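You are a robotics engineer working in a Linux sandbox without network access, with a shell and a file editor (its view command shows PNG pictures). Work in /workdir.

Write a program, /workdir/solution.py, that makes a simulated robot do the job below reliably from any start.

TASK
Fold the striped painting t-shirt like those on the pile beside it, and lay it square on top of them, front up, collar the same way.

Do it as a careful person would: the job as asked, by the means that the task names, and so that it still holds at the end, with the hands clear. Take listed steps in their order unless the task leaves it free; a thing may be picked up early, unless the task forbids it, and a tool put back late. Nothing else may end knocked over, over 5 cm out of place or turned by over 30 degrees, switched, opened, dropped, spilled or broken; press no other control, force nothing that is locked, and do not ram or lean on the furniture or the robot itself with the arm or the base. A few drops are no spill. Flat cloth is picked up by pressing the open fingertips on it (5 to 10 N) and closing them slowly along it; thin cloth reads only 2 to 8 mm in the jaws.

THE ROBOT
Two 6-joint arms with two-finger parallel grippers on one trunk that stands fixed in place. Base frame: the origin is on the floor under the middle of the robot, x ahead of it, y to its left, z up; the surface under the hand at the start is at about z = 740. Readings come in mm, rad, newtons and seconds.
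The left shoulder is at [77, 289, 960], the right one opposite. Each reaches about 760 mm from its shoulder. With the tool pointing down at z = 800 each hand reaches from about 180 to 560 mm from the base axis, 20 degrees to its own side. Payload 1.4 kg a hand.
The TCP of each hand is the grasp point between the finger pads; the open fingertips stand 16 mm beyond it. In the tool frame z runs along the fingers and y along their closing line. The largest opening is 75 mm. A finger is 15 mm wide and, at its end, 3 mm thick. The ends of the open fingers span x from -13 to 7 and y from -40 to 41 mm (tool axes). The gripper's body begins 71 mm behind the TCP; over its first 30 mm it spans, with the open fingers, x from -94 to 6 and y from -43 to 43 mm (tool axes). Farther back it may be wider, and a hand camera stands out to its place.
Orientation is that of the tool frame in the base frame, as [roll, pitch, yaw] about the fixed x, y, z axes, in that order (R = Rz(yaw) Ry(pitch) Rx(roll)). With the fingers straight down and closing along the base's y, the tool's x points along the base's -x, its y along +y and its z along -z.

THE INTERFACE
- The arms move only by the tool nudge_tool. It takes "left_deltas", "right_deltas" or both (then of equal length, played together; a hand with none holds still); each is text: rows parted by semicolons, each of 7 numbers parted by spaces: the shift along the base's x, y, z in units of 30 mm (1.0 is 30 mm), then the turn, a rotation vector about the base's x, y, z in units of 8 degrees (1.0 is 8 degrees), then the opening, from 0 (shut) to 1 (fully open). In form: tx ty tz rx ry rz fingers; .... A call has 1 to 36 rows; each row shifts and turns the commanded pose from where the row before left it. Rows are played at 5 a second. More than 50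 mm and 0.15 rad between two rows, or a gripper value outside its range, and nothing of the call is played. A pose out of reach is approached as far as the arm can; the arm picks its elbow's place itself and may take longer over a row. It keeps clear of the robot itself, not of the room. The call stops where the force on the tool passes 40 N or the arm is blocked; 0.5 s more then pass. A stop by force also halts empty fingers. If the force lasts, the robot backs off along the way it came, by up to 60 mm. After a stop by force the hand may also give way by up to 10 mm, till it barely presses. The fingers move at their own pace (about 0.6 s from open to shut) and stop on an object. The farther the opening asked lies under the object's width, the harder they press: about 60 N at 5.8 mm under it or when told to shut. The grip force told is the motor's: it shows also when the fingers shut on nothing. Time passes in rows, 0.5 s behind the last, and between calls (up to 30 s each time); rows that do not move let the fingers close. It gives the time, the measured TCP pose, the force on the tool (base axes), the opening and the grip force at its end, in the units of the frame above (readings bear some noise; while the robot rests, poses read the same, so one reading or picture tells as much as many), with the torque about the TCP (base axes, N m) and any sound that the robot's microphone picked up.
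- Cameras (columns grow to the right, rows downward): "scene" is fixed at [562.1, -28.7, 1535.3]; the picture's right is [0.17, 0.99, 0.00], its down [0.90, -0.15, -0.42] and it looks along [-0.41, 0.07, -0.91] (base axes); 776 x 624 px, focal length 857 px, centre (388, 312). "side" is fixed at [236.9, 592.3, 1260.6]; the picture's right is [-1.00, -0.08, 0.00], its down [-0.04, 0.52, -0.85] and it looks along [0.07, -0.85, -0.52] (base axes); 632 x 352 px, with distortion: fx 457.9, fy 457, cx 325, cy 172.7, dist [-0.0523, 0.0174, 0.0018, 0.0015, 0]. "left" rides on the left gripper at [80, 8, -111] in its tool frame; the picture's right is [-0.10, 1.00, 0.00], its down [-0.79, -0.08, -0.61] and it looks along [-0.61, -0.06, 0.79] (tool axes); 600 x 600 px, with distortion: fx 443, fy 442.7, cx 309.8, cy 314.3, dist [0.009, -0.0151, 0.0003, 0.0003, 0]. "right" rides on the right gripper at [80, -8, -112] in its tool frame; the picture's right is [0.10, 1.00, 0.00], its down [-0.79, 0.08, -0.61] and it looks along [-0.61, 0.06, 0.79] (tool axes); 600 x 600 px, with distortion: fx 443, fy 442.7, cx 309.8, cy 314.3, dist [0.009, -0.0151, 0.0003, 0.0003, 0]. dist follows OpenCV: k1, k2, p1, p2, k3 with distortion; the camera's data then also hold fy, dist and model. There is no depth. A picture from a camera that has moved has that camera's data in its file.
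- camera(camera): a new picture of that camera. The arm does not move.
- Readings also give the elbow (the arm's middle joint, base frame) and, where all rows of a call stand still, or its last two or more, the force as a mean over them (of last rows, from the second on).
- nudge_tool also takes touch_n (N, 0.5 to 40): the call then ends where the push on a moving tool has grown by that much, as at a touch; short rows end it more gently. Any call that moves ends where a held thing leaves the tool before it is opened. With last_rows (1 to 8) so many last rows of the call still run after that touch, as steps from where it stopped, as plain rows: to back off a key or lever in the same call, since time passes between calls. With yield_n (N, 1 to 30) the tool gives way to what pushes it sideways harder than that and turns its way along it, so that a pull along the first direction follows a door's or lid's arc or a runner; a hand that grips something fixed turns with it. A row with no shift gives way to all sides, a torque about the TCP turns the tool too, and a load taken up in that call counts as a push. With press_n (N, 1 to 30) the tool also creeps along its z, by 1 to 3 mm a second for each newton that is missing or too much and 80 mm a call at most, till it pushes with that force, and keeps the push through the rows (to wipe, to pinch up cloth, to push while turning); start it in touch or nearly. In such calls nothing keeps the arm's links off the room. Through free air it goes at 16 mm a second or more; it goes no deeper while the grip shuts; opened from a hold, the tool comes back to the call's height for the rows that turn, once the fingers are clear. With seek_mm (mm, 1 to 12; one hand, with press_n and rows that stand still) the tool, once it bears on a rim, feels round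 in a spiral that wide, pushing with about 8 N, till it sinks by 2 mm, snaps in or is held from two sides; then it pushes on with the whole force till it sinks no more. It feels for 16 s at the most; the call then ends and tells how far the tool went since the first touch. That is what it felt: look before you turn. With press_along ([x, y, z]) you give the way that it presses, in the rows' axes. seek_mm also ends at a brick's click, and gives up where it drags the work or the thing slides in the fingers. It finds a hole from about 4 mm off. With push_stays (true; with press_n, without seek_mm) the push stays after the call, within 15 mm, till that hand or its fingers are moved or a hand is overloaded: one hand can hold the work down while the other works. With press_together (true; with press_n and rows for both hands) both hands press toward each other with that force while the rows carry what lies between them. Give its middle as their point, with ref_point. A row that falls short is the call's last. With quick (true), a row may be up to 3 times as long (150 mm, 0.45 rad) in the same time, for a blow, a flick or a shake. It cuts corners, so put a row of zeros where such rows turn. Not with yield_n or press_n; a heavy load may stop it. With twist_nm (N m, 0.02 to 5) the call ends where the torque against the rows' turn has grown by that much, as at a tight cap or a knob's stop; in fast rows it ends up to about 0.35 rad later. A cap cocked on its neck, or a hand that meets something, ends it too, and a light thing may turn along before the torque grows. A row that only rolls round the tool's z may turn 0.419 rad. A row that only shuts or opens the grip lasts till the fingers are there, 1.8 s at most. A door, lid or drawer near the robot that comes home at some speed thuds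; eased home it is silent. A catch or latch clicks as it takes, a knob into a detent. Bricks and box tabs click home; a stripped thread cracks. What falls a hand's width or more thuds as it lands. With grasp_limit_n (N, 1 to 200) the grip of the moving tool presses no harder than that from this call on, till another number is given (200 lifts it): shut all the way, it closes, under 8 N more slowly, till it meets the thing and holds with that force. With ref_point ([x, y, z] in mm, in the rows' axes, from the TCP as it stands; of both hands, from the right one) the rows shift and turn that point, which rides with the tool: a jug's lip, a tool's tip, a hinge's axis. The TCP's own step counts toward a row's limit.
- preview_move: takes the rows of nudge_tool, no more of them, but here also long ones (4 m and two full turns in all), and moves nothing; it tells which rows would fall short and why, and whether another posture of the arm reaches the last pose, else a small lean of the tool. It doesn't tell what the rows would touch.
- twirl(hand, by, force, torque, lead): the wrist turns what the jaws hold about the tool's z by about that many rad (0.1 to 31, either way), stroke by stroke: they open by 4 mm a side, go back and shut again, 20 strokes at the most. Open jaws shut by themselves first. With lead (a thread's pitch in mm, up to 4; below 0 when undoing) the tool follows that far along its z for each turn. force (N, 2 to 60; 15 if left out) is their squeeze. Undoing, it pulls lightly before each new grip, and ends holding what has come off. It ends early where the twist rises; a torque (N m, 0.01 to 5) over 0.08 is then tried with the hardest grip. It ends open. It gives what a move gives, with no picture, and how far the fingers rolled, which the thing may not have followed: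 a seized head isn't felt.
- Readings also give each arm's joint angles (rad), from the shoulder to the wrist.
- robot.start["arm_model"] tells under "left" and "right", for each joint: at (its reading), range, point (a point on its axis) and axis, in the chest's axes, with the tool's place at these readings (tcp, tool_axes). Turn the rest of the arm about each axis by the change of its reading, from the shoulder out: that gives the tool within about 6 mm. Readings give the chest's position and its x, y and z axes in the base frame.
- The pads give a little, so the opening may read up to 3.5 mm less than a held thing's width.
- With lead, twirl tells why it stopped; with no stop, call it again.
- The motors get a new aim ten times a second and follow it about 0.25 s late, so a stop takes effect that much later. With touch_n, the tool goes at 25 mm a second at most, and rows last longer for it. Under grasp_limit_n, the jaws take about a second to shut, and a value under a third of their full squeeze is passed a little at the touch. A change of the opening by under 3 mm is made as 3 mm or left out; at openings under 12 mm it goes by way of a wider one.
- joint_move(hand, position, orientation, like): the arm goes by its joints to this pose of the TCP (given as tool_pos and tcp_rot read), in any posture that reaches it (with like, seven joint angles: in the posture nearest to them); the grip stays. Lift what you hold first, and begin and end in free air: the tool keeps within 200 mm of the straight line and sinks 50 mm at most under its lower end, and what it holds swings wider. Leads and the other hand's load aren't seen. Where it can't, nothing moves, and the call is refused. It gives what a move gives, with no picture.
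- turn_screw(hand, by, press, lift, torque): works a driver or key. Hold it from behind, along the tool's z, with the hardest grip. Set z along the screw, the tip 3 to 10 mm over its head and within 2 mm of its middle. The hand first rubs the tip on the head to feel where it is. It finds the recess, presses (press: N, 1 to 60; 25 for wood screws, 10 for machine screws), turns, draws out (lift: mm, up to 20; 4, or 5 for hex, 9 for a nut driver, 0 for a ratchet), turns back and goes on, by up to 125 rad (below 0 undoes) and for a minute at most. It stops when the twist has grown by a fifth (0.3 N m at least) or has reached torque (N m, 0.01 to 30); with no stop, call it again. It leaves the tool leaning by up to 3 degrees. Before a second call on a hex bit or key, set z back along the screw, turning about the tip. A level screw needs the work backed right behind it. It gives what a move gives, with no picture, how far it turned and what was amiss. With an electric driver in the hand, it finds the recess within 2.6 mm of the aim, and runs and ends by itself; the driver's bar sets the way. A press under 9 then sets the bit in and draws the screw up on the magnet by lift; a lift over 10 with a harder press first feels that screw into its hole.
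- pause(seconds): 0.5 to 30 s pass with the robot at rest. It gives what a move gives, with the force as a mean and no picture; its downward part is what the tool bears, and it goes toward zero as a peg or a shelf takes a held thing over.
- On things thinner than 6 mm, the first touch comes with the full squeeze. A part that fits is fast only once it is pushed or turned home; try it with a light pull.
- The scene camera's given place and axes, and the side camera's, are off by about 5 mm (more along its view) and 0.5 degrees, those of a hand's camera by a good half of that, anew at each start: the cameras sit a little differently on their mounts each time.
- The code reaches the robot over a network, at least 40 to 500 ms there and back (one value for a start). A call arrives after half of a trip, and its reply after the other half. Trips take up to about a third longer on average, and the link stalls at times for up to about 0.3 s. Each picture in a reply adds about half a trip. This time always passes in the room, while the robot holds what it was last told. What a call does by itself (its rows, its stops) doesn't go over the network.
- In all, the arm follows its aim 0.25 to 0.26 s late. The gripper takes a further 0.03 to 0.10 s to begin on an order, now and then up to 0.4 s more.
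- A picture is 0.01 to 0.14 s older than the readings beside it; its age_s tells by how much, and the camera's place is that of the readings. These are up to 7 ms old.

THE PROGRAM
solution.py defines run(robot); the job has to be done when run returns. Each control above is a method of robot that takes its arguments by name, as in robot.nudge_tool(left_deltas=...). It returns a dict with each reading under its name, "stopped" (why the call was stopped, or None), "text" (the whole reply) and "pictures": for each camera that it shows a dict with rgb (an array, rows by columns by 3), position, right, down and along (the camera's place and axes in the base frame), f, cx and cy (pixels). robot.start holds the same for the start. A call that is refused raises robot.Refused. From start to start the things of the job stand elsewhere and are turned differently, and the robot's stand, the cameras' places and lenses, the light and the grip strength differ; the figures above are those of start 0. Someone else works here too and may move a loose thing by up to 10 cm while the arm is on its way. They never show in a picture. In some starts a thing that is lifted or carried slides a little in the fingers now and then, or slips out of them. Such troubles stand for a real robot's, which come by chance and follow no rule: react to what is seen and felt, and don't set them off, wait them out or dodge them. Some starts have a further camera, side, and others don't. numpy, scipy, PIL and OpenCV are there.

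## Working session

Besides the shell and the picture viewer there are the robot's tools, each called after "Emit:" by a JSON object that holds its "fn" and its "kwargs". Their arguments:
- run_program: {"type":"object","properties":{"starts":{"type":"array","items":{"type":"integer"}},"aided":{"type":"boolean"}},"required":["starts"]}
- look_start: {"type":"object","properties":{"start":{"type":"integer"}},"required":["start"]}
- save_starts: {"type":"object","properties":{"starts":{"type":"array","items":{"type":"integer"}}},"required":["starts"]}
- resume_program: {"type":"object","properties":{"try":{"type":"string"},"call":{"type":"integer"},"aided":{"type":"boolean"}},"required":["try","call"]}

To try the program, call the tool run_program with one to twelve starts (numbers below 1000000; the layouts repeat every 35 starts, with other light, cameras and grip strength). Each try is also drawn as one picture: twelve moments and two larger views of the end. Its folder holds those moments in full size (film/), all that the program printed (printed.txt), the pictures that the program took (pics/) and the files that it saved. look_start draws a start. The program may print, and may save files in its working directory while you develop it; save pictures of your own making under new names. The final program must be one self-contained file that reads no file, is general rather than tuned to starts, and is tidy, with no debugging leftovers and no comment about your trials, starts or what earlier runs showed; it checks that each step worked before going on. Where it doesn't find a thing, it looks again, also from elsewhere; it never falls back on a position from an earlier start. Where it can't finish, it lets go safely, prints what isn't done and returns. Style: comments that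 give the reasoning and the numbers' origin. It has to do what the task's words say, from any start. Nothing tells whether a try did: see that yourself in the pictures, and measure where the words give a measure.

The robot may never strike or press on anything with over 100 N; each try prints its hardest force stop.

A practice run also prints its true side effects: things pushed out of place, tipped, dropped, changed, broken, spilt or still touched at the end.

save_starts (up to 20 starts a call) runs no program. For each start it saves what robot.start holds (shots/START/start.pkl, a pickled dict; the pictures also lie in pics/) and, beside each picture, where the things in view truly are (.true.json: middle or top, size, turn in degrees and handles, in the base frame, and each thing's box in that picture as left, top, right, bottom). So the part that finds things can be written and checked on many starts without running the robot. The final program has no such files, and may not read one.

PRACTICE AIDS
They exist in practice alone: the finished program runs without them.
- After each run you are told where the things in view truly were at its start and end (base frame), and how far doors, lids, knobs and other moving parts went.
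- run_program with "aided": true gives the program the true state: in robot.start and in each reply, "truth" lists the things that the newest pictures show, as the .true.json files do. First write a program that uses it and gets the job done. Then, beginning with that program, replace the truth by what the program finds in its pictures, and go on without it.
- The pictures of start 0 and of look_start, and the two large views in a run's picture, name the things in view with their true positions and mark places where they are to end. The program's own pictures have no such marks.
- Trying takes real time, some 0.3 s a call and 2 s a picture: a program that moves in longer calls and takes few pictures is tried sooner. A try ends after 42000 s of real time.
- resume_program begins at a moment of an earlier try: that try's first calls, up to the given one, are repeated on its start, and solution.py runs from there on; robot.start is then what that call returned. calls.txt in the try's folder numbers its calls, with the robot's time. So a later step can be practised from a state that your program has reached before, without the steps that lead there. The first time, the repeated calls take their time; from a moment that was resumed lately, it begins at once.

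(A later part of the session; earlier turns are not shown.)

```bash
cd /workdir; sed -n 1,420p solution.py
```

```text
"""Fold a t-shirt like those on the pile beside it, and lay it square on top of them.

1. The hand cameras find the flat shirt and the pile. The shirt's outline, seen in several
   postures, also tells how far each hand truly is from its readings.
2. Both hands lift the shirt by one fold line and lay it down face down, that side folded in.
3. They fold the other side in, which leaves a strip as wide as the pile.
4. Cloth stays square only between two hands, and the left one does not reach the pile. So
   the pile is slid in line with the strip.
5. The strip is drawn on to the pile by its shoulders and folded in half there. A finished
   packet would crumple where it is pinched, and leave its lowest layers behind.
6. A collar that has curled is stroked flat, and the pile is slid back to where it stood.
"""
import contextlib
import re

import cv2
import numpy as np
from scipy.linalg import block_diag
from scipy.spatial.transform import Rotation

# Units: mm, degrees and newtons. Whatever comes in pairs is in the order left, right.
HANDS = ("left", "right")
LEFT, RIGHT, BOTH = 0, 1, slice(None)
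TABLE = 740.0       # height of the table top, from the robot's description
TIP = 16.0          # the fingertips stand this far beyond the TCP
OPEN = 75.0         # largest opening of the jaws, as described
CALL_ROWS = 36      # most rows of one call
UP = np.array([0.0, 0.0, 1.0])


class Trouble(Exception):
    """A step did not work out; the message says what is wrong."""


def heading(angle):
    """Level unit vector at this angle from the base's x axis."""
    return np.array([np.cos(np.radians(angle)), np.sin(np.radians(angle))])


def angle_of(vector):
    """The reverse of heading."""
    return np.degrees(np.arctan2(vector[..., 1], vector[..., 0]))


def at(xy, z):
    """Level points lifted to the height z."""
    xy = np.asarray(xy, float)[..., :2]
    return np.concatenate([xy, np.broadcast_to(z, xy.shape[:-1])[..., None]], -1)


def dot(a, b):
    return (a * b).sum(-1, keepdims=True)


def unit(vector):
    return vector / np.sqrt(dot(vector, vector))


def spin(vector):
    """Rotation matrices for an array of rotation vectors (rad)."""
    matrices = Rotation.from_rotvec(np.reshape(vector, (-1, 3))).as_matrix()
    return matrices.reshape(np.shape(vector) + (3,))


# --------------------------------------------------------------------------------------
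# A model of the arms, to choose hand orientations that reach and that keep clear
# --------------------------------------------------------------------------------------

# The state of a hand is a row of ten numbers: the fingertips' place, three angles, the gap
# of the jaws and the force that it exerts. With yaw, pitch and roll at 0 the fingers point
# down and close along y. Pitch swings them forward, roll then swings them to the left.
XYZ, ANGLES, GAP, PUSH = slice(0, 3), slice(3, 6), 6, slice(7, 10)
FINGERS_DOWN = np.diag([-1.0, 1.0, -1.0])

BASES = np.array([[60.0, 300.0, 960.0], [60.0, -300.0, 960.0]])   # on the first joints' axes
UPPER_ARM, FOREARM = 264.0, 252.2
STIFFNESS = np.array([75, 70, 70, 20, 20, 10.0])  # N m/rad, measured by pressing on the table

# Balls (x, y, z, radius; tool axes) round the fingers, the gripper's body and its camera,
# from the robot's description. The radii up the arm are judged from pictures.
TOOL_BALLS = np.array([
    [-3, 0, 8, 22], [-15, 0, -25, 30], [-10, 28, -50, 22], [-10, -28, -50, 22],
    [-12, 22, -85, 24], [-12, -22, -85, 24], [-76, 22, -85, 24], [-76, -22, -85, 24],
    [-44, 0, -125, 34], [35, 0, -125, 10], [86, 0, -118, 24]], float)
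RADII = np.r_[TOOL_BALLS[:, 3], 38, 36, 44, 38, 36, 40, 56, 47, 42]
FINGER_BALLS, HAND_BALLS = 4, 14         # so many of them make the fingers, and the whole hand
STAND_FRONT, STAND_TOP = 155.0, 850.0    # edge of the platform that carries the arms


def tool_axes(angles):
    """Rotation matrices of the tool for an array of (yaw, pitch, roll)."""
    yaw, pitch, roll = np.reshape(angles, (-1, 3)).T
    turned = Rotation.from_euler("yxz", np.c_[-pitch, roll, yaw], degrees=True).as_matrix()
    return (turned @ FINGERS_DOWN).reshape(np.shape(angles) + (3,))


def posture(tcp, axes):
    """Inverse kinematics of both arms: a point on each joint's axis, those axes, and how
    far the joints stay inside their ranges (rad). Lengths and ranges are those of
    robot.start["arm_model"]."""
    x, z = axes[..., 0], axes[..., 2]
    wrist = tcp - 166 * z - 44 * x
    out = unit((wrist - BASES) * [1, 1, 0])
    across = np.cross(UP, out)
    link = unit(z - dot(z, across) * across)
    wrist_axis = np.cross(link, across)
    shoulder, fore = BASES + 20 * out, wrist - 74 * link

    def tilt(vector):
        return np.arctan2(dot(vector, out), vector[..., 2:])

    span = np.sqrt(dot(fore - shoulder, fore - shoulder))
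    cosine = (UPPER_ARM ** 2 + span ** 2 - FOREARM ** 2) / (2 * UPPER_ARM * span)
    q2 = tilt(fore - shoulder) - np.arccos(np.clip(cosine, -1, 1))
    elbow = shoulder + UPPER_ARM * (np.sin(q2) * out + np.cos(q2) * UP)
    q3 = (tilt(fore - elbow) - q2 + 1.243) % (2 * np.pi) - 1
    q4 = (tilt(link) - q2 - q3 + np.pi) % (2 * np.pi) - np.pi
    q5 = np.arcsin(dot(z, across))
    q6 = np.arctan2(dot(np.cross(wrist_axis, x), z), -dot(wrist_axis, x))
    slack = np.concatenate([2.0 - q2, q2 + 1.5, 2.85 - q3, 1.54 - abs(q4), 1.5 - abs(q5),
                            2.06 - abs(q6), (505 - span) / 100], -1)
    points = np.stack([BASES + 0 * out, shoulder, elbow, fore, wrist, wrist], -2)
    return points, np.stack([UP + 0 * out, across, across, across, wrist_axis, z], -2), slack


def levers_of(tcp, axes):
    """The joints' axes, and how far the TCP moves (mm/rad) as each of them turns."""
    points, joint_axes, _ = posture(tcp, axes)
    return joint_axes, np.cross(joint_axes, tcp[..., None, :] - points)


# Each joint stands a little off its reading. The TCP is still read well in front of its own
# shoulder, and the worse the more the posture differs from this one.
HOME_LEVERS = levers_of(np.array([[430.0, 280, 850], [430.0, -280, 850]]),
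                        np.array([FINGERS_DOWN] * 2))[1]


class Arms:
    """Plays paths of both hands, given as true fingertip places."""

    def __init__(self, robot):
        self.robot = robot
        self.reading = robot.start
        # What the readings miss, for each hand: six joint offsets (rad), a shift in base
        # axes, and a shift of the camera on its mount. They are found from pictures.
        self.errors = np.zeros((2, 12))
        self.holding = False
        self.resume(self.widths())

    def measured(self):
        """TCPs and tool axes as the motors tell them."""
        tcp = np.array([self.reading[hand + "_tool_pos"] for hand in HANDS], float)
        angles = [self.reading[hand + "_tcp_rot"] for hand in HANDS]
        return tcp, Rotation.from_euler("xyz", angles).as_matrix()

    def widths(self):
        return np.array([self.reading[hand + "_width"] for hand in HANDS])

    def misreading(self, joint_axes, levers):
        """True less read turn and TCP. Pictures tell little of a plain shift in height."""
        offsets = self.errors[:, :6, None]
        shift = (offsets * (levers - HOME_LEVERS)).sum(-2) + at(self.errors[:, 6:9], 0)
        return (offsets * joint_axes).sum(-2), shift

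    def pose(self):
        """True fingertip places and tool axes."""
        tcp, axes = self.measured()
        turn, shift = self.misreading(*levers_of(tcp, axes))
        axes = spin(turn) @ axes
        return tcp + shift + TIP * axes[..., 2], axes

    def resume(self, gaps):
        """Go on from where the hands are, as the robot does at the start and after a stop."""
        self.sent = self.measured()
        tips, axes = self.pose()
        pitch, roll, yaw = Rotation.from_matrix(axes @ FINGERS_DOWN).as_euler("yxz", degrees=True).T
        self.state = np.c_[tips, yaw, -pitch, roll, np.clip(gaps, 0, OPEN), 0 * tips]

    def command(self, states):
        """The poses to ask for. The joints are springs, so a push is made by
        asking for the pose that they will give way from under just that force."""
        axes = tool_axes(states[..., ANGLES])
        tcp = states[..., XYZ] - TIP * axes[..., 2]
        joint_axes, levers = levers_of(tcp, axes)
        turn, shift = self.misreading(joint_axes, levers)
        tip_levers = levers + np.cross(joint_axes, TIP * axes[..., None, :, 2])
        give = dot(tip_levers / 1000, states[..., None, PUSH]) / STIFFNESS[:, None]
        return (tcp - shift + (give * levers).sum(-2),
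                spin((give * joint_axes).sum(-2) - turn) @ axes)

    def clearances(self, states):
        """Room left at the joint limits (0.01 rad), and to the platform, the table and the
        other arm (mm)."""
        tcp, axes = self.command(states)
        points, joint_axes, slack = posture(tcp, axes)
        shoulder, elbow, fore, wrist = (points[..., k, :] for k in (1, 2, 3, 4))
        bulge = np.cross(unit(fore - elbow), joint_axes[..., 1, :])   # the forearm is bowed
        links = [wrist, wrist + 66 * joint_axes[..., 4, :], fore]
        links += [fore + k * ((elbow - fore) / 4 + 15 * bulge) for k in (1, 2, 3)]
        links += [elbow + k * (shoulder - elbow) / 4 for k in (0, 1, 2)]
        tool = tcp[..., None, :] + TOOL_BALLS[:, :3] @ np.swapaxes(axes, -1, -2)
        balls = np.concatenate([tool, np.stack(links, -2)], -2)
        apart = balls[..., LEFT, :, None, :] - balls[..., RIGHT, None, :, :]
        between = (np.sqrt((apart ** 2).sum(-1)) - RADII[:, None] - RADII).min(-1)
        hand, body = balls[..., :HAND_BALLS, :], TOOL_BALLS[FINGER_BALLS:]
        ahead, above = hand[..., 0] - STAND_FRONT, hand[..., 2] - STAND_TOP
        stand = np.where((ahead > 0) & (above > 0), np.hypot(ahead, above),
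                         np.maximum(ahead, above)) - RADII[:HAND_BALLS]
        upward = tool_axes(states[..., ANGLES])[..., 2, :]
        table = states[..., 2:3] - TABLE + upward @ (body[:, :3] - TIP * UP).T - body[:, 3]
        flat = states.shape[:-2] + (-1,)
        return 100 * slack.reshape(flat), stand.reshape(flat), table.reshape(flat), between

    def ease(self, path, tied=True, spare=0):
        """Turn the hands along a path as little and as smoothly as reach and clearance
        allow (Gauss-Newton). A tied path goes on from the present state; one that is not
        is turned all alike."""
        count = len(path)
        # Open or pressing fingers near the table keep their yaw, and above all their roll.
        low = (path[..., 2] < TABLE + 20) & (path[..., GAP] > 0) | (path[..., PUSH] @ UP < 0)
        weights = np.where(low[..., None], [10.0, 1.0, 400.0], 1.0)
        steps = (np.eye(count) - np.eye(count, k=-1))[0 if tied else 1:]
        stay = np.diag(weights.ravel()) + np.kron(steps.T @ steps, np.eye(6)) * (6 if tied else 1e4)
        probes = np.r_[np.zeros((1, 6)), np.eye(6) / 2].reshape(7, 1, 2, 3)

        def shortfalls(changes, parting):
            trial = np.repeat(path[None], len(changes), 0)
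            trial[..., ANGLES] += changes
            # The margins cover the centimetre by which the soft arms miss their aim.
            margins = (8, 12 + spare, 14, 16 + spare)
            rooms = zip(self.clearances(trial), margins, (14, 7, 7, parting))
            return np.concatenate([weight * np.maximum(margin - room, 0)
                                   for room, margin, weight in rooms], -1)

        change = np.zeros(count * 6)
        # Reach comes first: the arms are parted only once both have a sensible posture.
        for parting in (0, 0, 0, 0.5, 1, 2) + (4,) * 14:
            lack = shortfalls(change.reshape(count, 2, 3) + probes, parting)
            slope = (2 * (lack[1:] - lack[0])).transpose(1, 0, 2)
            normal = stay + block_diag(*(slope @ slope.transpose(0, 2, 1)))
            step = np.linalg.solve(normal, stay @ change + (slope @ lack[0, ..., None]).ravel())
            trials = change - np.outer([1, 0.5, 0.2, 0.05], np.clip(step, -15, 15))
            costs = (shortfalls(trials.reshape(-1, count, 2, 3), parting) ** 2).sum((1, 2))
            change = trials[np.argmin(costs + (trials @ stay * trials).sum(1))]
        eased = path.copy()
        eased[..., ANGLES] += change.reshape(count, 2, 3)
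        return eased

    def plan(self, goals):
        """States, one for each row, from the present one through the goals. A row turns by
        8 degrees at most."""
        path = [self.state]
        for goal, step, rows in goals:
            way = np.nan_to_num(goal - path[-1])
            rows = max(rows, np.linalg.norm(way[:, XYZ], axis=1).max() / step,
                       np.linalg.norm(way[:, ANGLES], axis=1).max() / 8)
            rows = int(np.ceil(rows))
            path += list(path[-1] + way * np.linspace(1 / rows, 1, rows)[:, None, None])
        return np.array(path[1:])

    def rows_for(self, path, split=True):
        """A path as rows of nudge_tool (row, hand, 7 numbers), and each row's place in it."""
        rows, places = [], []
        tcp, axes = self.sent
        for place, (goal_tcp, goal_axes) in enumerate(zip(*self.command(path))):
            shift = goal_tcp - tcp
            turn = Rotation.from_matrix(goal_axes @ np.swapaxes(axes, 1, 2)).as_rotvec()
            # A row may be 50 mm and 0.15 rad long; its units are 30 mm and 8 degrees.
            parts = 1 + split * int(max(np.linalg.norm(shift, axis=1).max() / 49.5,
                                        np.linalg.norm(turn, axis=1).max() / 0.148))
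            rows += [np.c_[shift / 30 / parts, np.degrees(turn) / 8 / parts,
                           np.clip(path[place, :, GAP] / OPEN, 0, 1)]] * parts
            places += [place] * parts
            tcp, axes = goal_tcp, goal_axes
        return np.array(rows), places

    def objection(self, path):
        """Whether a path would fall short. Where room is tight, the robot's preview decides."""
        _, stand, _, between = self.clearances(path)
        if min(stand.min(), between.min()) > 40:
            return False
        # The preview takes long rows, but no more of them than a move does.
        sparse, _ = self.rows_for(path[::-1 - len(path) // CALL_ROWS][::-1], split=False)
        text = self.robot.preview_move(**as_text(sparse))["text"]
        return "fall short" in text

    def move(self, *goals):
        """Go through the goals. Each time the robot finds the way too tight, beforehand or
        on the way, the rest is eased again with more room to spare."""
        path, spare = self.plan(goals), 0
        for _ in range(7):
            eased = self.ease(path, spare=spare)
            if spare < 20 and self.objection(eased):
                spare += 11
                continue
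            cut = self.play(eased)
            if cut is None:
                return
            path = eased[min(cut + 1, len(path) - 1):]
            if "would meet" in self.reading["text"]:
                spare += 11
                if spare > 45:
                    break
        raise Trouble("a place is out of reach")

    def play(self, path):
        """Play a path. A row that falls short, or cloth that gives way between closing
        fingers, ends a call without harm: then the place where it ended is returned."""
        rows, places = self.rows_for(path)
        for first in range(0, len(rows), CALL_ROWS):
            self.reading = self.robot.nudge_tool(**as_text(rows[first:first + CALL_ROWS]))
            stopped = self.reading["stopped"] or ""
            end = re.search(r"(?:stopped in|out of reach.*?) row (\d+)",
                            stopped + self.reading["text"])
            if stopped or end:
                cut = places[min(first + int(end[1]), len(rows)) - 1] if end else 0
                self.resume(path[cut, :, GAP])
                if stopped and "left the tool" not in stopped:
                    raise Trouble("a move was stopped: " + stopped)
                if not stopped and path[cut, :, PUSH].any():      # the push is still asked for
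                    self.sent, self.state = self.command(path[cut]), path[cut]
            else:
                cut = None
            # Jaws that have lost the cloth read 0.0.
            if self.holding and self.widths().min() < 0.4:
                self.resume(0 * self.widths())
                raise Trouble("the shirt slipped out of the fingers")
            if cut is not None:
                return cut
        self.sent, self.state = self.command(path[-1]), path[-1]
        return None


def as_text(rows):
    """Rows as the arguments of nudge_tool."""
    return {hand + "_deltas": ";".join(" ".join("%.4f" % x for x in row) for row in rows[:, k])
            for k, hand in enumerate(HANDS)}


def aim(tip=None, yaw=None, pitch=None, roll=None, gap=None, push=None, hand=BOTH,
        step=45.0, rows=1):
    """A goal for Arms.move. What is left out stays as it is. Step is the longest way of
    one row (0.2 s), and rows is the least number of them."""
    goal = np.full((2, 10), np.nan)
    for column, value in zip((XYZ, 3, 4, 5, GAP, PUSH), (tip, yaw, pitch, roll, gap, push)):
        if value is not None:
            goal[hand, column] = value
    return goal, step, rows


# --------------------------------------------------------------------------------------
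# Seeing: the hand cameras tell bare table from cloth
# --------------------------------------------------------------------------------------

# Half of the flat shirt's outline, as measured in pictures: (way from the hem to the
# collar, way from the middle line). Hem corner, armpit, cuff, shoulder seam, collar.
HALF_SHIRT = [(0, 166), (264, 167), (248, 205), (336, 260), (346, 252), (408, 143),
              (438, 66), (451, 54), (436, 25)]
# The same for a folded one, from its middle, in parts of its length and width.
HALF_FOLDED = [(-0.49, 0.37), (-0.44, 0.455), (-0.26, 0.485), (0.40, 0.497), (0.46, 0.35),
               (0.50, 0.275), (0.455, 0.13)]
SHIRT, FOLDED = (np.array(half + [(a, -b) for a, b in half[::-1]], float)
                 for half in (HALF_SHIRT, HALF_FOLDED))
PILE_TOP = TABLE + 42       # two folded shirts of 21 mm
PILE_RIM = TABLE + 28       # the height at which the upper one is widest

# The map of the table: cells of 2 mm over all that the hands can see.
CELL, CORNER = 2.0, np.array([130.0, -720.0])
GRID = CORNER + CELL * np.moveaxis(np.mgrid[:330, :630], 0, -1)

# Usual sizes of a hand's errors (see Arms.errors); the wrist joints are the least exact.
ERROR_SIZES = np.r_[np.radians([0.7, 0.6, 0.6, 1.7, 1.3, 2.0]), 2.5, 2.5, 3.0, 2.5, 2.5, 2.5]


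def disc(size):
    """A round brush, this many cells or pixels wide."""
    return cv2.getStructuringElement(cv2.MORPH_ELLIPSE, (size, size))


def placed(outline, pose):
    """An outline, or one point of it, laid on the table at the pose (x, y, angle)."""
    return pose[:2] + np.asarray(outline) @ np.array([heading(pose[2]), heading(pose[2] + 90)])


def local(points, pose):
    """Points of the table in the axes of a pose: the reverse of placed."""
    return (points - pose[:2]) @ np.array([heading(pose[2]), heading(pose[2] + 90)]).T


class View:
    """A picture of a hand's camera, each pixel marked cloth (1), table (-1) or unknown (0)."""

    def __init__(self, hand, picture, tcps, axes, width):
        self.hand, self.tcp, self.axes = hand, tcps[hand], axes[hand]
        joint_axes, levers = levers_of(tcps, axes)
        self.joint_axes, self.levers = joint_axes[hand], (levers - HOME_LEVERS)[hand]
        self.offset = np.array(picture["position"], float) - self.tcp
        self.frame = np.array([picture[key] for key in ("right", "down", "along")], float)
        self.lens = (np.array([[picture["f"], 0, picture["cx"]],
                               [0, picture.get("fy", picture["f"]), picture["cy"]], [0, 0, 1.0]]),
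                     np.array(picture.get("dist", [0] * 5), float))
        rgb = cv2.GaussianBlur(np.asarray(picture["rgb"])[..., :3].astype(np.float32), (0, 0), 1.2)
        light = rgb.sum(2)
        warmth = (rgb[..., 0] - rgb[..., 2]) / (light + 1)
        free = ~self.own_gripper(light.shape, width)
        # Wood has a warmth of 0.2 to 0.35, the grey cloth about 0, its stripes less. Each
        # camera has its own cast, so the limit is put half way between the two it sees.
        wood = free & (warmth > 0.16)
        wood_warmth, wood_light = ((np.median(warmth[wood]), np.median(light[wood]))
                                   if wood.sum() > 2000 else (0.27, 0.8 * np.median(light[free])))
        grey = free & (light > 0.9 * wood_light) & (warmth < wood_warmth - 0.13)
        grey_warmth = np.median(warmth[grey]) if grey.sum() > 2000 else wood_warmth - 0.26
        wood = warmth > (wood_warmth + grey_warmth) / 2
        self.blueness = grey_warmth - warmth
        # The robot is as grey as the cloth but much darker; the stripes are dark but blue.
        cloth = ~wood & (light > np.where(self.blueness > 0.14, 0.25, 0.6) * wood_light)
        wood &= light > 0.15 * wood_light
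        self.marks = (cloth.astype(np.float32) - wood) * free

    def rays(self, pixels):
```

```bash
cd /workdir; sed -n 420,830p solution.py
```

```text
    def rays(self, pixels):
        """Directions (camera axes) of an array of (column, row)."""
        flat = cv2.undistortPoints(np.float32(pixels).reshape(-1, 1, 2), *self.lens)[:, 0]
        return np.c_[flat, np.ones(len(flat))]

    def own_gripper(self, shape, width):
        """Pixels that may show the hand itself: its outline in the plane of the fingers,
        with a margin."""
        rows, columns = np.mgrid[:shape[0]:4, :shape[1]:4]
        rays = self.rays(np.dstack([columns, rows])) @ self.frame @ self.axes
        eye = self.offset @ self.axes
        _, y, z = (eye + rays * (-eye[0] / np.minimum(rays[:, :1], -0.01))).T
        finger = (z < 42) & (abs(abs(y) - width / 2 - 5) < np.interp(z, [-50, 0, 42], [38, 17, 11]))
        hidden = (finger | (z < -50)).reshape(rows.shape)
        return np.kron(hidden, np.ones((4, 4), bool))[:shape[0], :shape[1]]

    def camera(self, errors):
        """The camera's true place and axes."""
        offsets, shift, mount = np.split(errors[self.hand], [6, 9])
        turn, tcp = spin(offsets @ self.joint_axes), self.tcp + offsets @ self.levers + shift
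        return tcp + turn @ (self.offset + self.axes @ mount), self.frame @ turn.T

    def edge_rays(self):
        """Rays through some hundred pixels where cloth borders on table."""
        table = cv2.morphologyEx(np.uint8(self.marks < 0), cv2.MORPH_OPEN, disc(5))
        cloth = cv2.morphologyEx(np.uint8(self.marks > 0), cv2.MORPH_CLOSE, disc(5))
        known = cv2.erode(cv2.morphologyEx(table | cloth, cv2.MORPH_CLOSE, disc(5)), disc(9))
        rows, columns = np.nonzero(cv2.morphologyEx(table, cv2.MORPH_GRADIENT, disc(3)) & known)
        picked = np.random.default_rng(0).permutation(len(rows))[:300]
        return self.rays(np.c_[columns, rows][picked]) if len(picked) else np.zeros((0, 3))

    def on_level(self, rays, errors, z):
        """Where rays meet the level z."""
        place, frame = self.camera(errors)
        rays = rays @ frame
        return (place + rays * (z - place[2]) / np.minimum(rays[:, 2:], -0.05))[:, :2]

    def from_above(self, image, errors, z):
        """An image of this view drawn on the map, as if all of it lay at the height z."""
        place, frame = self.camera(errors)
        x, y, depth = np.moveaxis(np.float32((at(GRID, z) - place) @ frame.T), -1, 0)
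        x, y = x / np.maximum(depth, 1), y / np.maximum(depth, 1)
        (matrix, (k1, k2, *_)), radius = self.lens, x * x + y * y
        scale = np.where((depth > 1) & (radius < 1.2), 1 + radius * (k1 + radius * k2), 1e4)
        return cv2.remap(np.float32(image), np.float32(matrix[0, 2] + matrix[0, 0] * x * scale),
                         np.float32(matrix[1, 2] + matrix[1, 1] * y * scale), cv2.INTER_LINEAR)


def table_map(views, errors, z):
    """Marks of the map's cells at the height z. A cell through which a view sees the table
    is empty: that takes off what a thick edge hides. Views flatter than 45 degrees are
    inexact, so they only fill the gaps."""
    def merged(marks):
        return np.float32(np.where(marks.min(0) < -0.01, -1, marks.max(0) > 0.01))

    marks = np.array([view.from_above(view.marks, errors, z) for view in views])
    eyes = [view.camera(errors)[0] for view in views]
    steep = merged(marks * [np.linalg.norm(GRID - eye[:2], axis=2) < eye[2] - z for eye in eyes])
    return np.where(steep != 0, steep, merged(marks))


def search(marks, outline, angles):
    """The pose at which an outline fits the map best, to about a centimetre."""
    coarse = cv2.resize(marks, None, fx=1 / 3, fy=1 / 3, interpolation=cv2.INTER_AREA)
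    cell, middle = 3 * CELL, outline.mean(0)
    half = int(np.linalg.norm(outline - middle, axis=1).max() / cell) + 6
    coarse = np.pad(coarse, half)
    best = (-np.inf, None)
    for angle in angles:
        corners = placed(outline - middle, np.array([0, 0, angle])) / cell + half
        inside = cv2.fillPoly(np.zeros((2 * half + 1,) * 2, np.float32),
                              [np.int32(np.round(corners[:, ::-1]))], 1)
        # Cloth counts inside the outline, and table in a band round it.
        scores = cv2.matchTemplate(coarse, 2 * inside - cv2.dilate(inside, disc(9)), cv2.TM_CCORR)
        centre = CORNER + CELL + cell * np.array(np.unravel_index(scores.argmax(), scores.shape))
        if scores.max() > best[0]:
            best = (scores.max(), np.r_[placed(-middle, np.r_[centre, angle]), angle])
    return best[1]


def off_outline(points, outline):
    """Distance of points from an outline that runs clockwise; below 0 inside."""
    sides = np.roll(outline, -1, 0) - outline
    away = points[:, None] - outline
    away = away - sides * np.clip(dot(away, sides) / dot(sides, sides), 0, 1)
    nearest = dot(away, away)[..., 0].argmin(1)
    away, sides = away[np.arange(len(points)), nearest], sides[nearest]
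    return np.hypot(*away.T) * np.sign(sides[:, 0] * away[:, 1] - sides[:, 1] * away[:, 0])


def robust_fit(misses, guess, usual, sizes):
    """Gauss-Newton on misses(x) (mm), heeding ever less those that are far off. x is
    expected to lie within about its sizes of its usual value."""
    x = np.array(guess, float)
    for limit in (30, 20, 14, 10, 7, 5, 4, 3, 3, 3, 3):
        miss = misses(x)
        slopes = np.array([misses(x + step) - miss for step in np.diag(sizes / 200)]).T * 200
        # Neighbouring edge pixels share their errors, so each counts as 4 mm uncertain.
        weights = 1 / (1 + (miss / limit) ** 2) ** 2 / max(4, limit) ** 2
        normal = slopes.T @ (slopes * weights[:, None]) + np.eye(len(x))
        x -= sizes * np.linalg.solve(normal, slopes.T @ (weights * miss) + (x - usual) / sizes)
    return x


def fit_shirt(views, pose, errors):
    """The flat shirt's pose and both hands' errors, from its outline in all the views."""
    rays = [view.edge_rays() for view in views]

    def misses(x):
        trial = x[3:].reshape(2, -1)
        points = [view.on_level(ray, trial, TABLE + 2) for view, ray in zip(views, rays)]
        return off_outline(np.concatenate(points), placed(SHIRT, x[:3]))

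    x = robust_fit(misses, np.r_[pose, errors.ravel()], np.r_[pose, 0 * errors.ravel()],
                   np.r_[50, 50, 20, ERROR_SIZES, ERROR_SIZES])
    return x[:3], x[3:].reshape(2, -1)


def fit_pile(views, errors, guess, z):
    """Middle, angle, length and width of the pile, from the edges near a guess at these."""
    points = np.concatenate([view.on_level(view.edge_rays(), errors, z) for view in views])
    points = points[abs(off_outline(points, placed(FOLDED * guess[3:], guess))) < 30]
    return robust_fit(lambda x: off_outline(points, placed(FOLDED * x[3:], x)), guess, guess,
                      np.array([50, 50, 20, 5, 5.0]))


def filled(outline):
    """The map's cells inside an outline."""
    corners = np.int32(np.round((outline - CORNER) / CELL * 8))[:, ::-1]
    return cv2.fillPoly(np.zeros(GRID.shape[:2], np.uint8), [corners], 1, shift=3)


def agreement(marks, region):
    """In bands 6 to 16 mm inside and outside a region's edge: the share of the cells that
    are known, and the share of these that show cloth inside and table outside. A few
    cells alone cannot outweigh what is expected."""
    inner = cv2.erode(region, disc(7)) - cv2.erode(region, disc(17))
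    outer = cv2.dilate(region, disc(17)) - cv2.dilate(region, disc(7))
    votes = np.r_[marks[inner > 0], -marks[outer > 0]]
    return (votes != 0).mean(), ((votes > 0).sum() + 100) / ((votes != 0).sum() + 100)


def striped(views, errors, z, outline):
    """How blue the cloth inside an outline is, on average."""
    inside, blue, cloth = filled(outline) > 0, 0, 1
    for view in views:
        blue += view.from_above(view.blueness * (view.marks > 0), errors, z)[inside].sum()
        cloth += view.from_above(view.marks > 0, errors, z)[inside].sum()
    return blue / cloth


def cloth_region(marks, seed):
    """The piece of cloth at the seed point, without specks and with its paint spots filled."""
    cloth = cv2.morphologyEx(np.uint8(marks > 0), cv2.MORPH_CLOSE, disc(3))
    outlines = cv2.findContours(cv2.morphologyEx(cloth, cv2.MORPH_OPEN, disc(3)),
                                cv2.RETR_EXTERNAL, cv2.CHAIN_APPROX_SIMPLE)[0]
    cell = tuple(float(k) for k in (seed - CORNER)[::-1] / CELL)
    best = max(outlines, key=lambda line: cv2.pointPolygonTest(line, cell, True), default=None)
    return cv2.drawContours(0 * cloth, [best], 0, 1, -1) if best is not None else 0 * cloth


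class Shape:
    """The partly folded shirt from above. Its own axes go by the first fold, its far edge:
    across, away from the robot, and along, to the left."""

    def __init__(self, region, angle):
        self.region = region
        for _ in range(2):
            self.turn_to(angle)
            stations = np.arange(self.ends[0] + 60, self.ends[1] - 30, 8)
            far = [self.sides(along)[1] for along in stations]
            angle -= np.degrees(np.arctan(np.polyfit(stations, far, 1)[0]))
        self.turn_to(angle)

    def turn_to(self, angle):
        """Set its own axes, and its cells and its two ends in these."""
        self.angle, self.axes = angle, np.array([heading(angle), heading(angle + 90)])
        self.across, self.along = self.axes
        self.points = GRID[self.region > 0] @ self.axes.T
        self.ends = np.array([self.points[:, 1].min(), self.points[:, 1].max()])

    def sides(self, along):
        """The near and the far edge at this place along the shirt."""
        across = self.points[abs(self.points[:, 1] - along) < 12, 0]
        return np.array([across.min(), across.max()])

    def edge(self, near, inward):
        """Where a line that runs inward through a point near the outline meets the cloth."""
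        line = near + np.arange(-12, 40)[:, None] * inward
        rows, columns = np.int32(np.round((line - CORNER) / CELL)).T
        return line[self.region[rows, columns].argmax()]

    def widths(self):
        """Its width at five places from the shoulders to the hem."""
        return np.array([np.ptp(self.sides(along))
                         for along in np.linspace(self.ends[0] + 50, self.ends[1] - 25, 5)])

    def corners(self, end):
        """The near and the far corner at the right (0) or left (1) end, in its own axes.
        Corners are rounded, so the side is taken 60 mm and the end 14 mm away from them."""
        outward = 2 * end - 1
        sides = self.sides(self.ends[end] - 60 * outward)
        lines = [self.points[abs(self.points[:, 0] - x) < 5, 1] for x in sides + [14, -14]]
        return np.c_[sides, [line.max() if end else line.min() for line in lines]]


# --------------------------------------------------------------------------------------
# Looking
# --------------------------------------------------------------------------------------

def pair(middle, z, angle, span):
    """Places for both hands, the left one on the side that the angle points to."""
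    return at(middle + np.outer([0.5, -0.5], span * heading(angle)), z)


def shifted(pose, ahead, left):
    """A pose, moved along its own axes."""
    return np.r_[placed((ahead, left), pose), pose[2:]]


def snap(arms, hands=(LEFT, RIGHT)):
    """A new view from each of these hands."""
    pictures = [arms.robot.camera(camera=HANDS[k])["pictures"][HANDS[k]] for k in hands]
    return [View(k, picture, *arms.measured(), arms.widths()[k])
            for k, picture in zip(hands, pictures)]


def look(arms, middle, angle, span, gaps):
    """Views from both sides of a place, from 260 mm up, where the two cameras together
    cover a whole shirt. The fingers hide a part of each, and another part with another gap."""
    tips, views = pair(middle, TABLE + 260, angle + 90, span), []
    for gap in gaps:
        arms.move(aim(tips, np.add([-90, 90], angle), 0, 0, gap, 0))
        views += snap(arms)
    return views


def look_down(arms, places):
    """Views from the right hand alone, the only one that reaches over the pile. At this
    height it does not reach beyond x = 400."""
    arms.move(aim([360, 240, 1000], -45, 0, 0, hand=LEFT))
    views = []
    for x, y in places:
        arms.move(aim([min(x, 400), y, 1045], 90, -20, 0, OPEN, hand=RIGHT))
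        views += snap(arms, [RIGHT])
    return views


def find_shirt(arms):
    """The flat shirt's pose, and the views that show it. Its outline also calibrates the
    hands, so it is seen in postures like those of the work: each hand once far out."""
    for middle in ([410, 30], [410, 130], [380, -80]):
        views = look(arms, middle, 0, 410, [OPEN])
        pose = search(table_map(views, arms.errors, TABLE + 2), SHIRT, range(-180, 180, 6))
        arms.move(aim([[540, 210, 880], [350, 60, 900]], [-45, 30], [15, 20], 0))
        views += snap(arms)
        arms.move(aim([[400, 190, 950], [400, -130, 950]], [-20, 20], 0, 0),
                  aim([[390, 10, 900], [520, -130, 880]], [-45, 45], [25, 15], 0))
        views += snap(arms)
        # The second fit starts near the answer, and so is not led off by other edges.
        pose, errors = fit_shirt(views, *fit_shirt(views, pose, arms.errors))
        seen, alike = agreement(table_map(views, errors, TABLE + 2), filled(placed(SHIRT, pose)))
        if seen > 0.5 and alike > 0.88:
            arms.errors = errors
            return pose, views
    raise Trouble("no shirt lies flat on the table")


def find_pile(arms, shirt, expected=None):
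    """The pile as (x, y, angle of its collar, length, width). Shirt is the region of the map
    to leave out, or None once it lies on the pile. The pile is looked for where it is
    expected, then ever farther round."""
    tours = [[(370, -300), (370, -470)], [(300, -570), (400, -390), (400, -180)]]
    z, size = PILE_RIM, np.array([228.0, 188.0])      # half the shirt's length, by 188
    if expected is not None:
        tours.insert(0, expected[:2] + [(20, 0), (20, -70)])
        size = expected[3:]
    if shirt is None:
        # With the new shirt on top the outline is widest higher up, and looks a little larger.
        z, size, shirt = PILE_TOP, size + [8, 20], np.zeros(GRID.shape[:2], np.uint8)
    views = []
    for tour in tours:
        views += look_down(arms, tour)
        marks = table_map(views, arms.errors, z) * (1 - cv2.dilate(shirt, disc(9)))
        pose = search(marks, FOLDED * size, range(0, 180, 6))
        # The outline is nearly the same all four ways round, but the collar's end is plain.
        ways = pose[2] + np.arange(4) * 90
        end = [(68, -55), (90, -55), (90, 55), (68, 55)]
        blue = np.array([striped(views, arms.errors, z, placed(end, np.r_[pose[:2], way]))
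                         for way in ways])
        way = (ways[(blue - np.roll(blue, 2)).argmin()] + 180) % 360 - 180
        pose = search(marks, FOLDED * size, way + np.arange(-12, 13, 4))
        pile = fit_pile(views, arms.errors, np.r_[pose, size], z)
        seen, alike = agreement(marks, filled(placed(FOLDED * pile[3:], pile)))
        if seen > 0.55 and alike > 0.75:
            return pile if expected is None else np.r_[pile[:3], expected[3:]]
    raise Trouble("the pile is not to be seen on the right")


def survey(arms, frame, pile):
    """The shape of the partly folded shirt, which was laid down at the frame."""
    for shift in ([0, 0], [-30, -70], [-30, 70]):
        views = look(arms, placed((-135, 145), frame) + shift, frame[2], 470, [0, OPEN])
        marks = table_map(views, arms.errors, TABLE + 7)
        marks[filled(placed(FOLDED * (pile[3:] + 24), pile)) > 0] = -1
        region = cloth_region(marks, placed((-70, 170), frame))
        seen, _ = agreement(marks, region)
        # Even as a strip it covers more than 400 by 150 mm, and it keeps its length of 445.
        if seen > 0.9 and region.sum() * CELL ** 2 > 400 * 150:
            shape = Shape(region, frame[2])
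            if abs(np.ptp(shape.ends) - 445) < 45:
                return shape
    raise Trouble("the shirt does not lie as it should")


def hem_swing(arms, pile, expected):
    """How much nearer the far corner of the dragged strip's hem lies than expected (in the
    pile's axes). Only the right hand sees it, past the cloth that it holds. Unless bare table
    shows beside the corner, the corner is hidden, and no swing is told."""
    views = snap(arms, [RIGHT])
    marks = table_map(views, arms.errors, TABLE + 7)
    region = cloth_region(marks, placed(expected + [-40, 45], pile))
    along, across = local(GRID[region > 0], pile).T
    end = along[abs(across + 45) < 30].max(initial=0)
    far = across[abs(along - end + 35) < 15].min(initial=0)
    beside = marks[filled(placed([(end - back, far - out) for back, out in
                                  ((20, 5), (50, 5), (50, 15), (20, 15))], pile)) > 0]
    seen = abs(end - expected[0]) < 50 and beside.sum() < -0.7 * beside.size
    return far - expected[1] if seen else 0


def see_collar(arms, pile):
    """Views of the finished stack, and whether its collar lies flat. The first stripe runs
    55 mm ahead of the middle, and a collar that has curled back hides it."""
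    views = look_down(arms, pile[:2] + [(0, 50), (10, -25), (20, -100)])
    bands = ([(a, -55), (b, -55), (b, 55), (a, 55)] for a, b in ((42, 85), (-30, 20)))
    yoke, chest = (striped(views, arms.errors, PILE_TOP + 20, placed(band, pile)) for band in bands)
    return views, yoke > 0.1 * chest


# --------------------------------------------------------------------------------------
# Handling cloth
# --------------------------------------------------------------------------------------

def pinch(arms, spots, angles, gap, force, via, check, shift=0, least=1.5, creep=0):
    """Both hands press on the cloth at the spots and close, moving by the shift as they do.
    Check gets the views from just above and returns the spots, corrected; so does this. A
    grip thinner than least has too few layers. It is tried again, wider, harder, and farther
    on by the creep."""
    shift, creep = shift + np.zeros((2, 2)), creep + np.zeros((2, 2))
    stages = ((spots, TABLE + 36, 0), (spots, TABLE, force), (spots + shift, TABLE, force))
    states = np.array([aim(at(xy, z), *angles, gap, -push * UP)[0] for xy, z, push in stages])
    angles = arms.ease(states, tied=False)[1, :, ANGLES]
    # A pitched finger stands on an edge of its end, and a pressing arm draws in by 5 mm.
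    lean = np.sin(np.radians(angles[:, 1]))
    z = TABLE + 1 + np.maximum(7 * lean, -16 * lean)
    lead = (5 - 14 * np.maximum(lean, 0))[:, None] * unit(spots - BASES[:, :2])
    arms.move(via, aim(at(spots + lead, z + 36), *angles.T, gap))
    spots = check(snap(arms))
    hands, travel = np.array([LEFT, RIGHT]), shift
    for more in (0, 2, 4):
        spots[hands] += creep[hands] if more else 0
        xy, low = (spots + lead)[hands], z[hands]
        again = [aim(at(xy, low + 2), push=0, hand=hands, rows=2),
                 aim(at(xy, low + 12), gap=gap + 3 * more, hand=hands, rows=3)] if more else []
        # The push is asked for only after a slow touch: a fast one peaks at over 40 N.
        arms.move(*again, aim(at(xy, low + 12), *angles[hands].T, hand=hands),
                  aim(at(xy, low), push=-UP, hand=hands, rows=3),
                  aim(push=-(force + more) * UP, hand=hands, rows=4), aim(),
                  aim(at(xy + travel[hands], low), gap=0, hand=hands, rows=6), aim())
        # Friction may have held a hand back from where it was to close.
        travel = travel + 1.3 * np.clip(spots + shift - arms.pose()[0][:, :2], -15, 15)
        hands = np.flatnonzero(arms.widths() < least)
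        if not len(hands):
            break
    if arms.widths().min() < 1:
        raise Trouble("the fingers got no hold of the shirt")
    arms.holding = True
    return spots


def pinch_edge(arms, shape, near, inward, angles, force, via, depth=12, extra=0, **retry):
    """A grip on the very edge, which leaves no curl: one finger stands on the table outside
    it and sweeps it against the other, which stays on the cloth. For that the hand goes
    inward by nearly half its gap, and by the extra that it lags. Returns the grips."""
    gap, sweep = 44, 18
    inward = inward + np.zeros((2, 2))
    spots = np.array([shape.edge(*line) for line in zip(near, inward)]) + depth * inward

    def check(views):
        if agreement(table_map(views, arms.errors, TABLE + 5), shape.region)[1] < 0.75:
            raise Trouble("the shirt has been moved")
        return spots

    shift = (sweep + np.reshape(extra, (-1, 1))) * inward
    return pinch(arms, spots, angles, gap, force, via, check, shift, **retry) + sweep * inward


def release(arms, sweep=(0, 0)):
    """Open a little, so that the fingers miss the table, slip off the cloth and rise."""
    arms.holding = False
    tips = arms.state[:, XYZ] + at(sweep, 0)
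    arms.move(aim(gap=28), aim(tips, step=14), aim(tips + 70 * UP))


def let_go(arms):
    """From anywhere: set down what is held, open, and rise clear of the things. Whatever
    stops one of these moves, the others are still tried."""
    tips = arms.state[:, XYZ] + 8 * UP
    if arms.holding:
        tips[:, 2] = np.minimum(tips[:, 2], PILE_TOP + 40)
```

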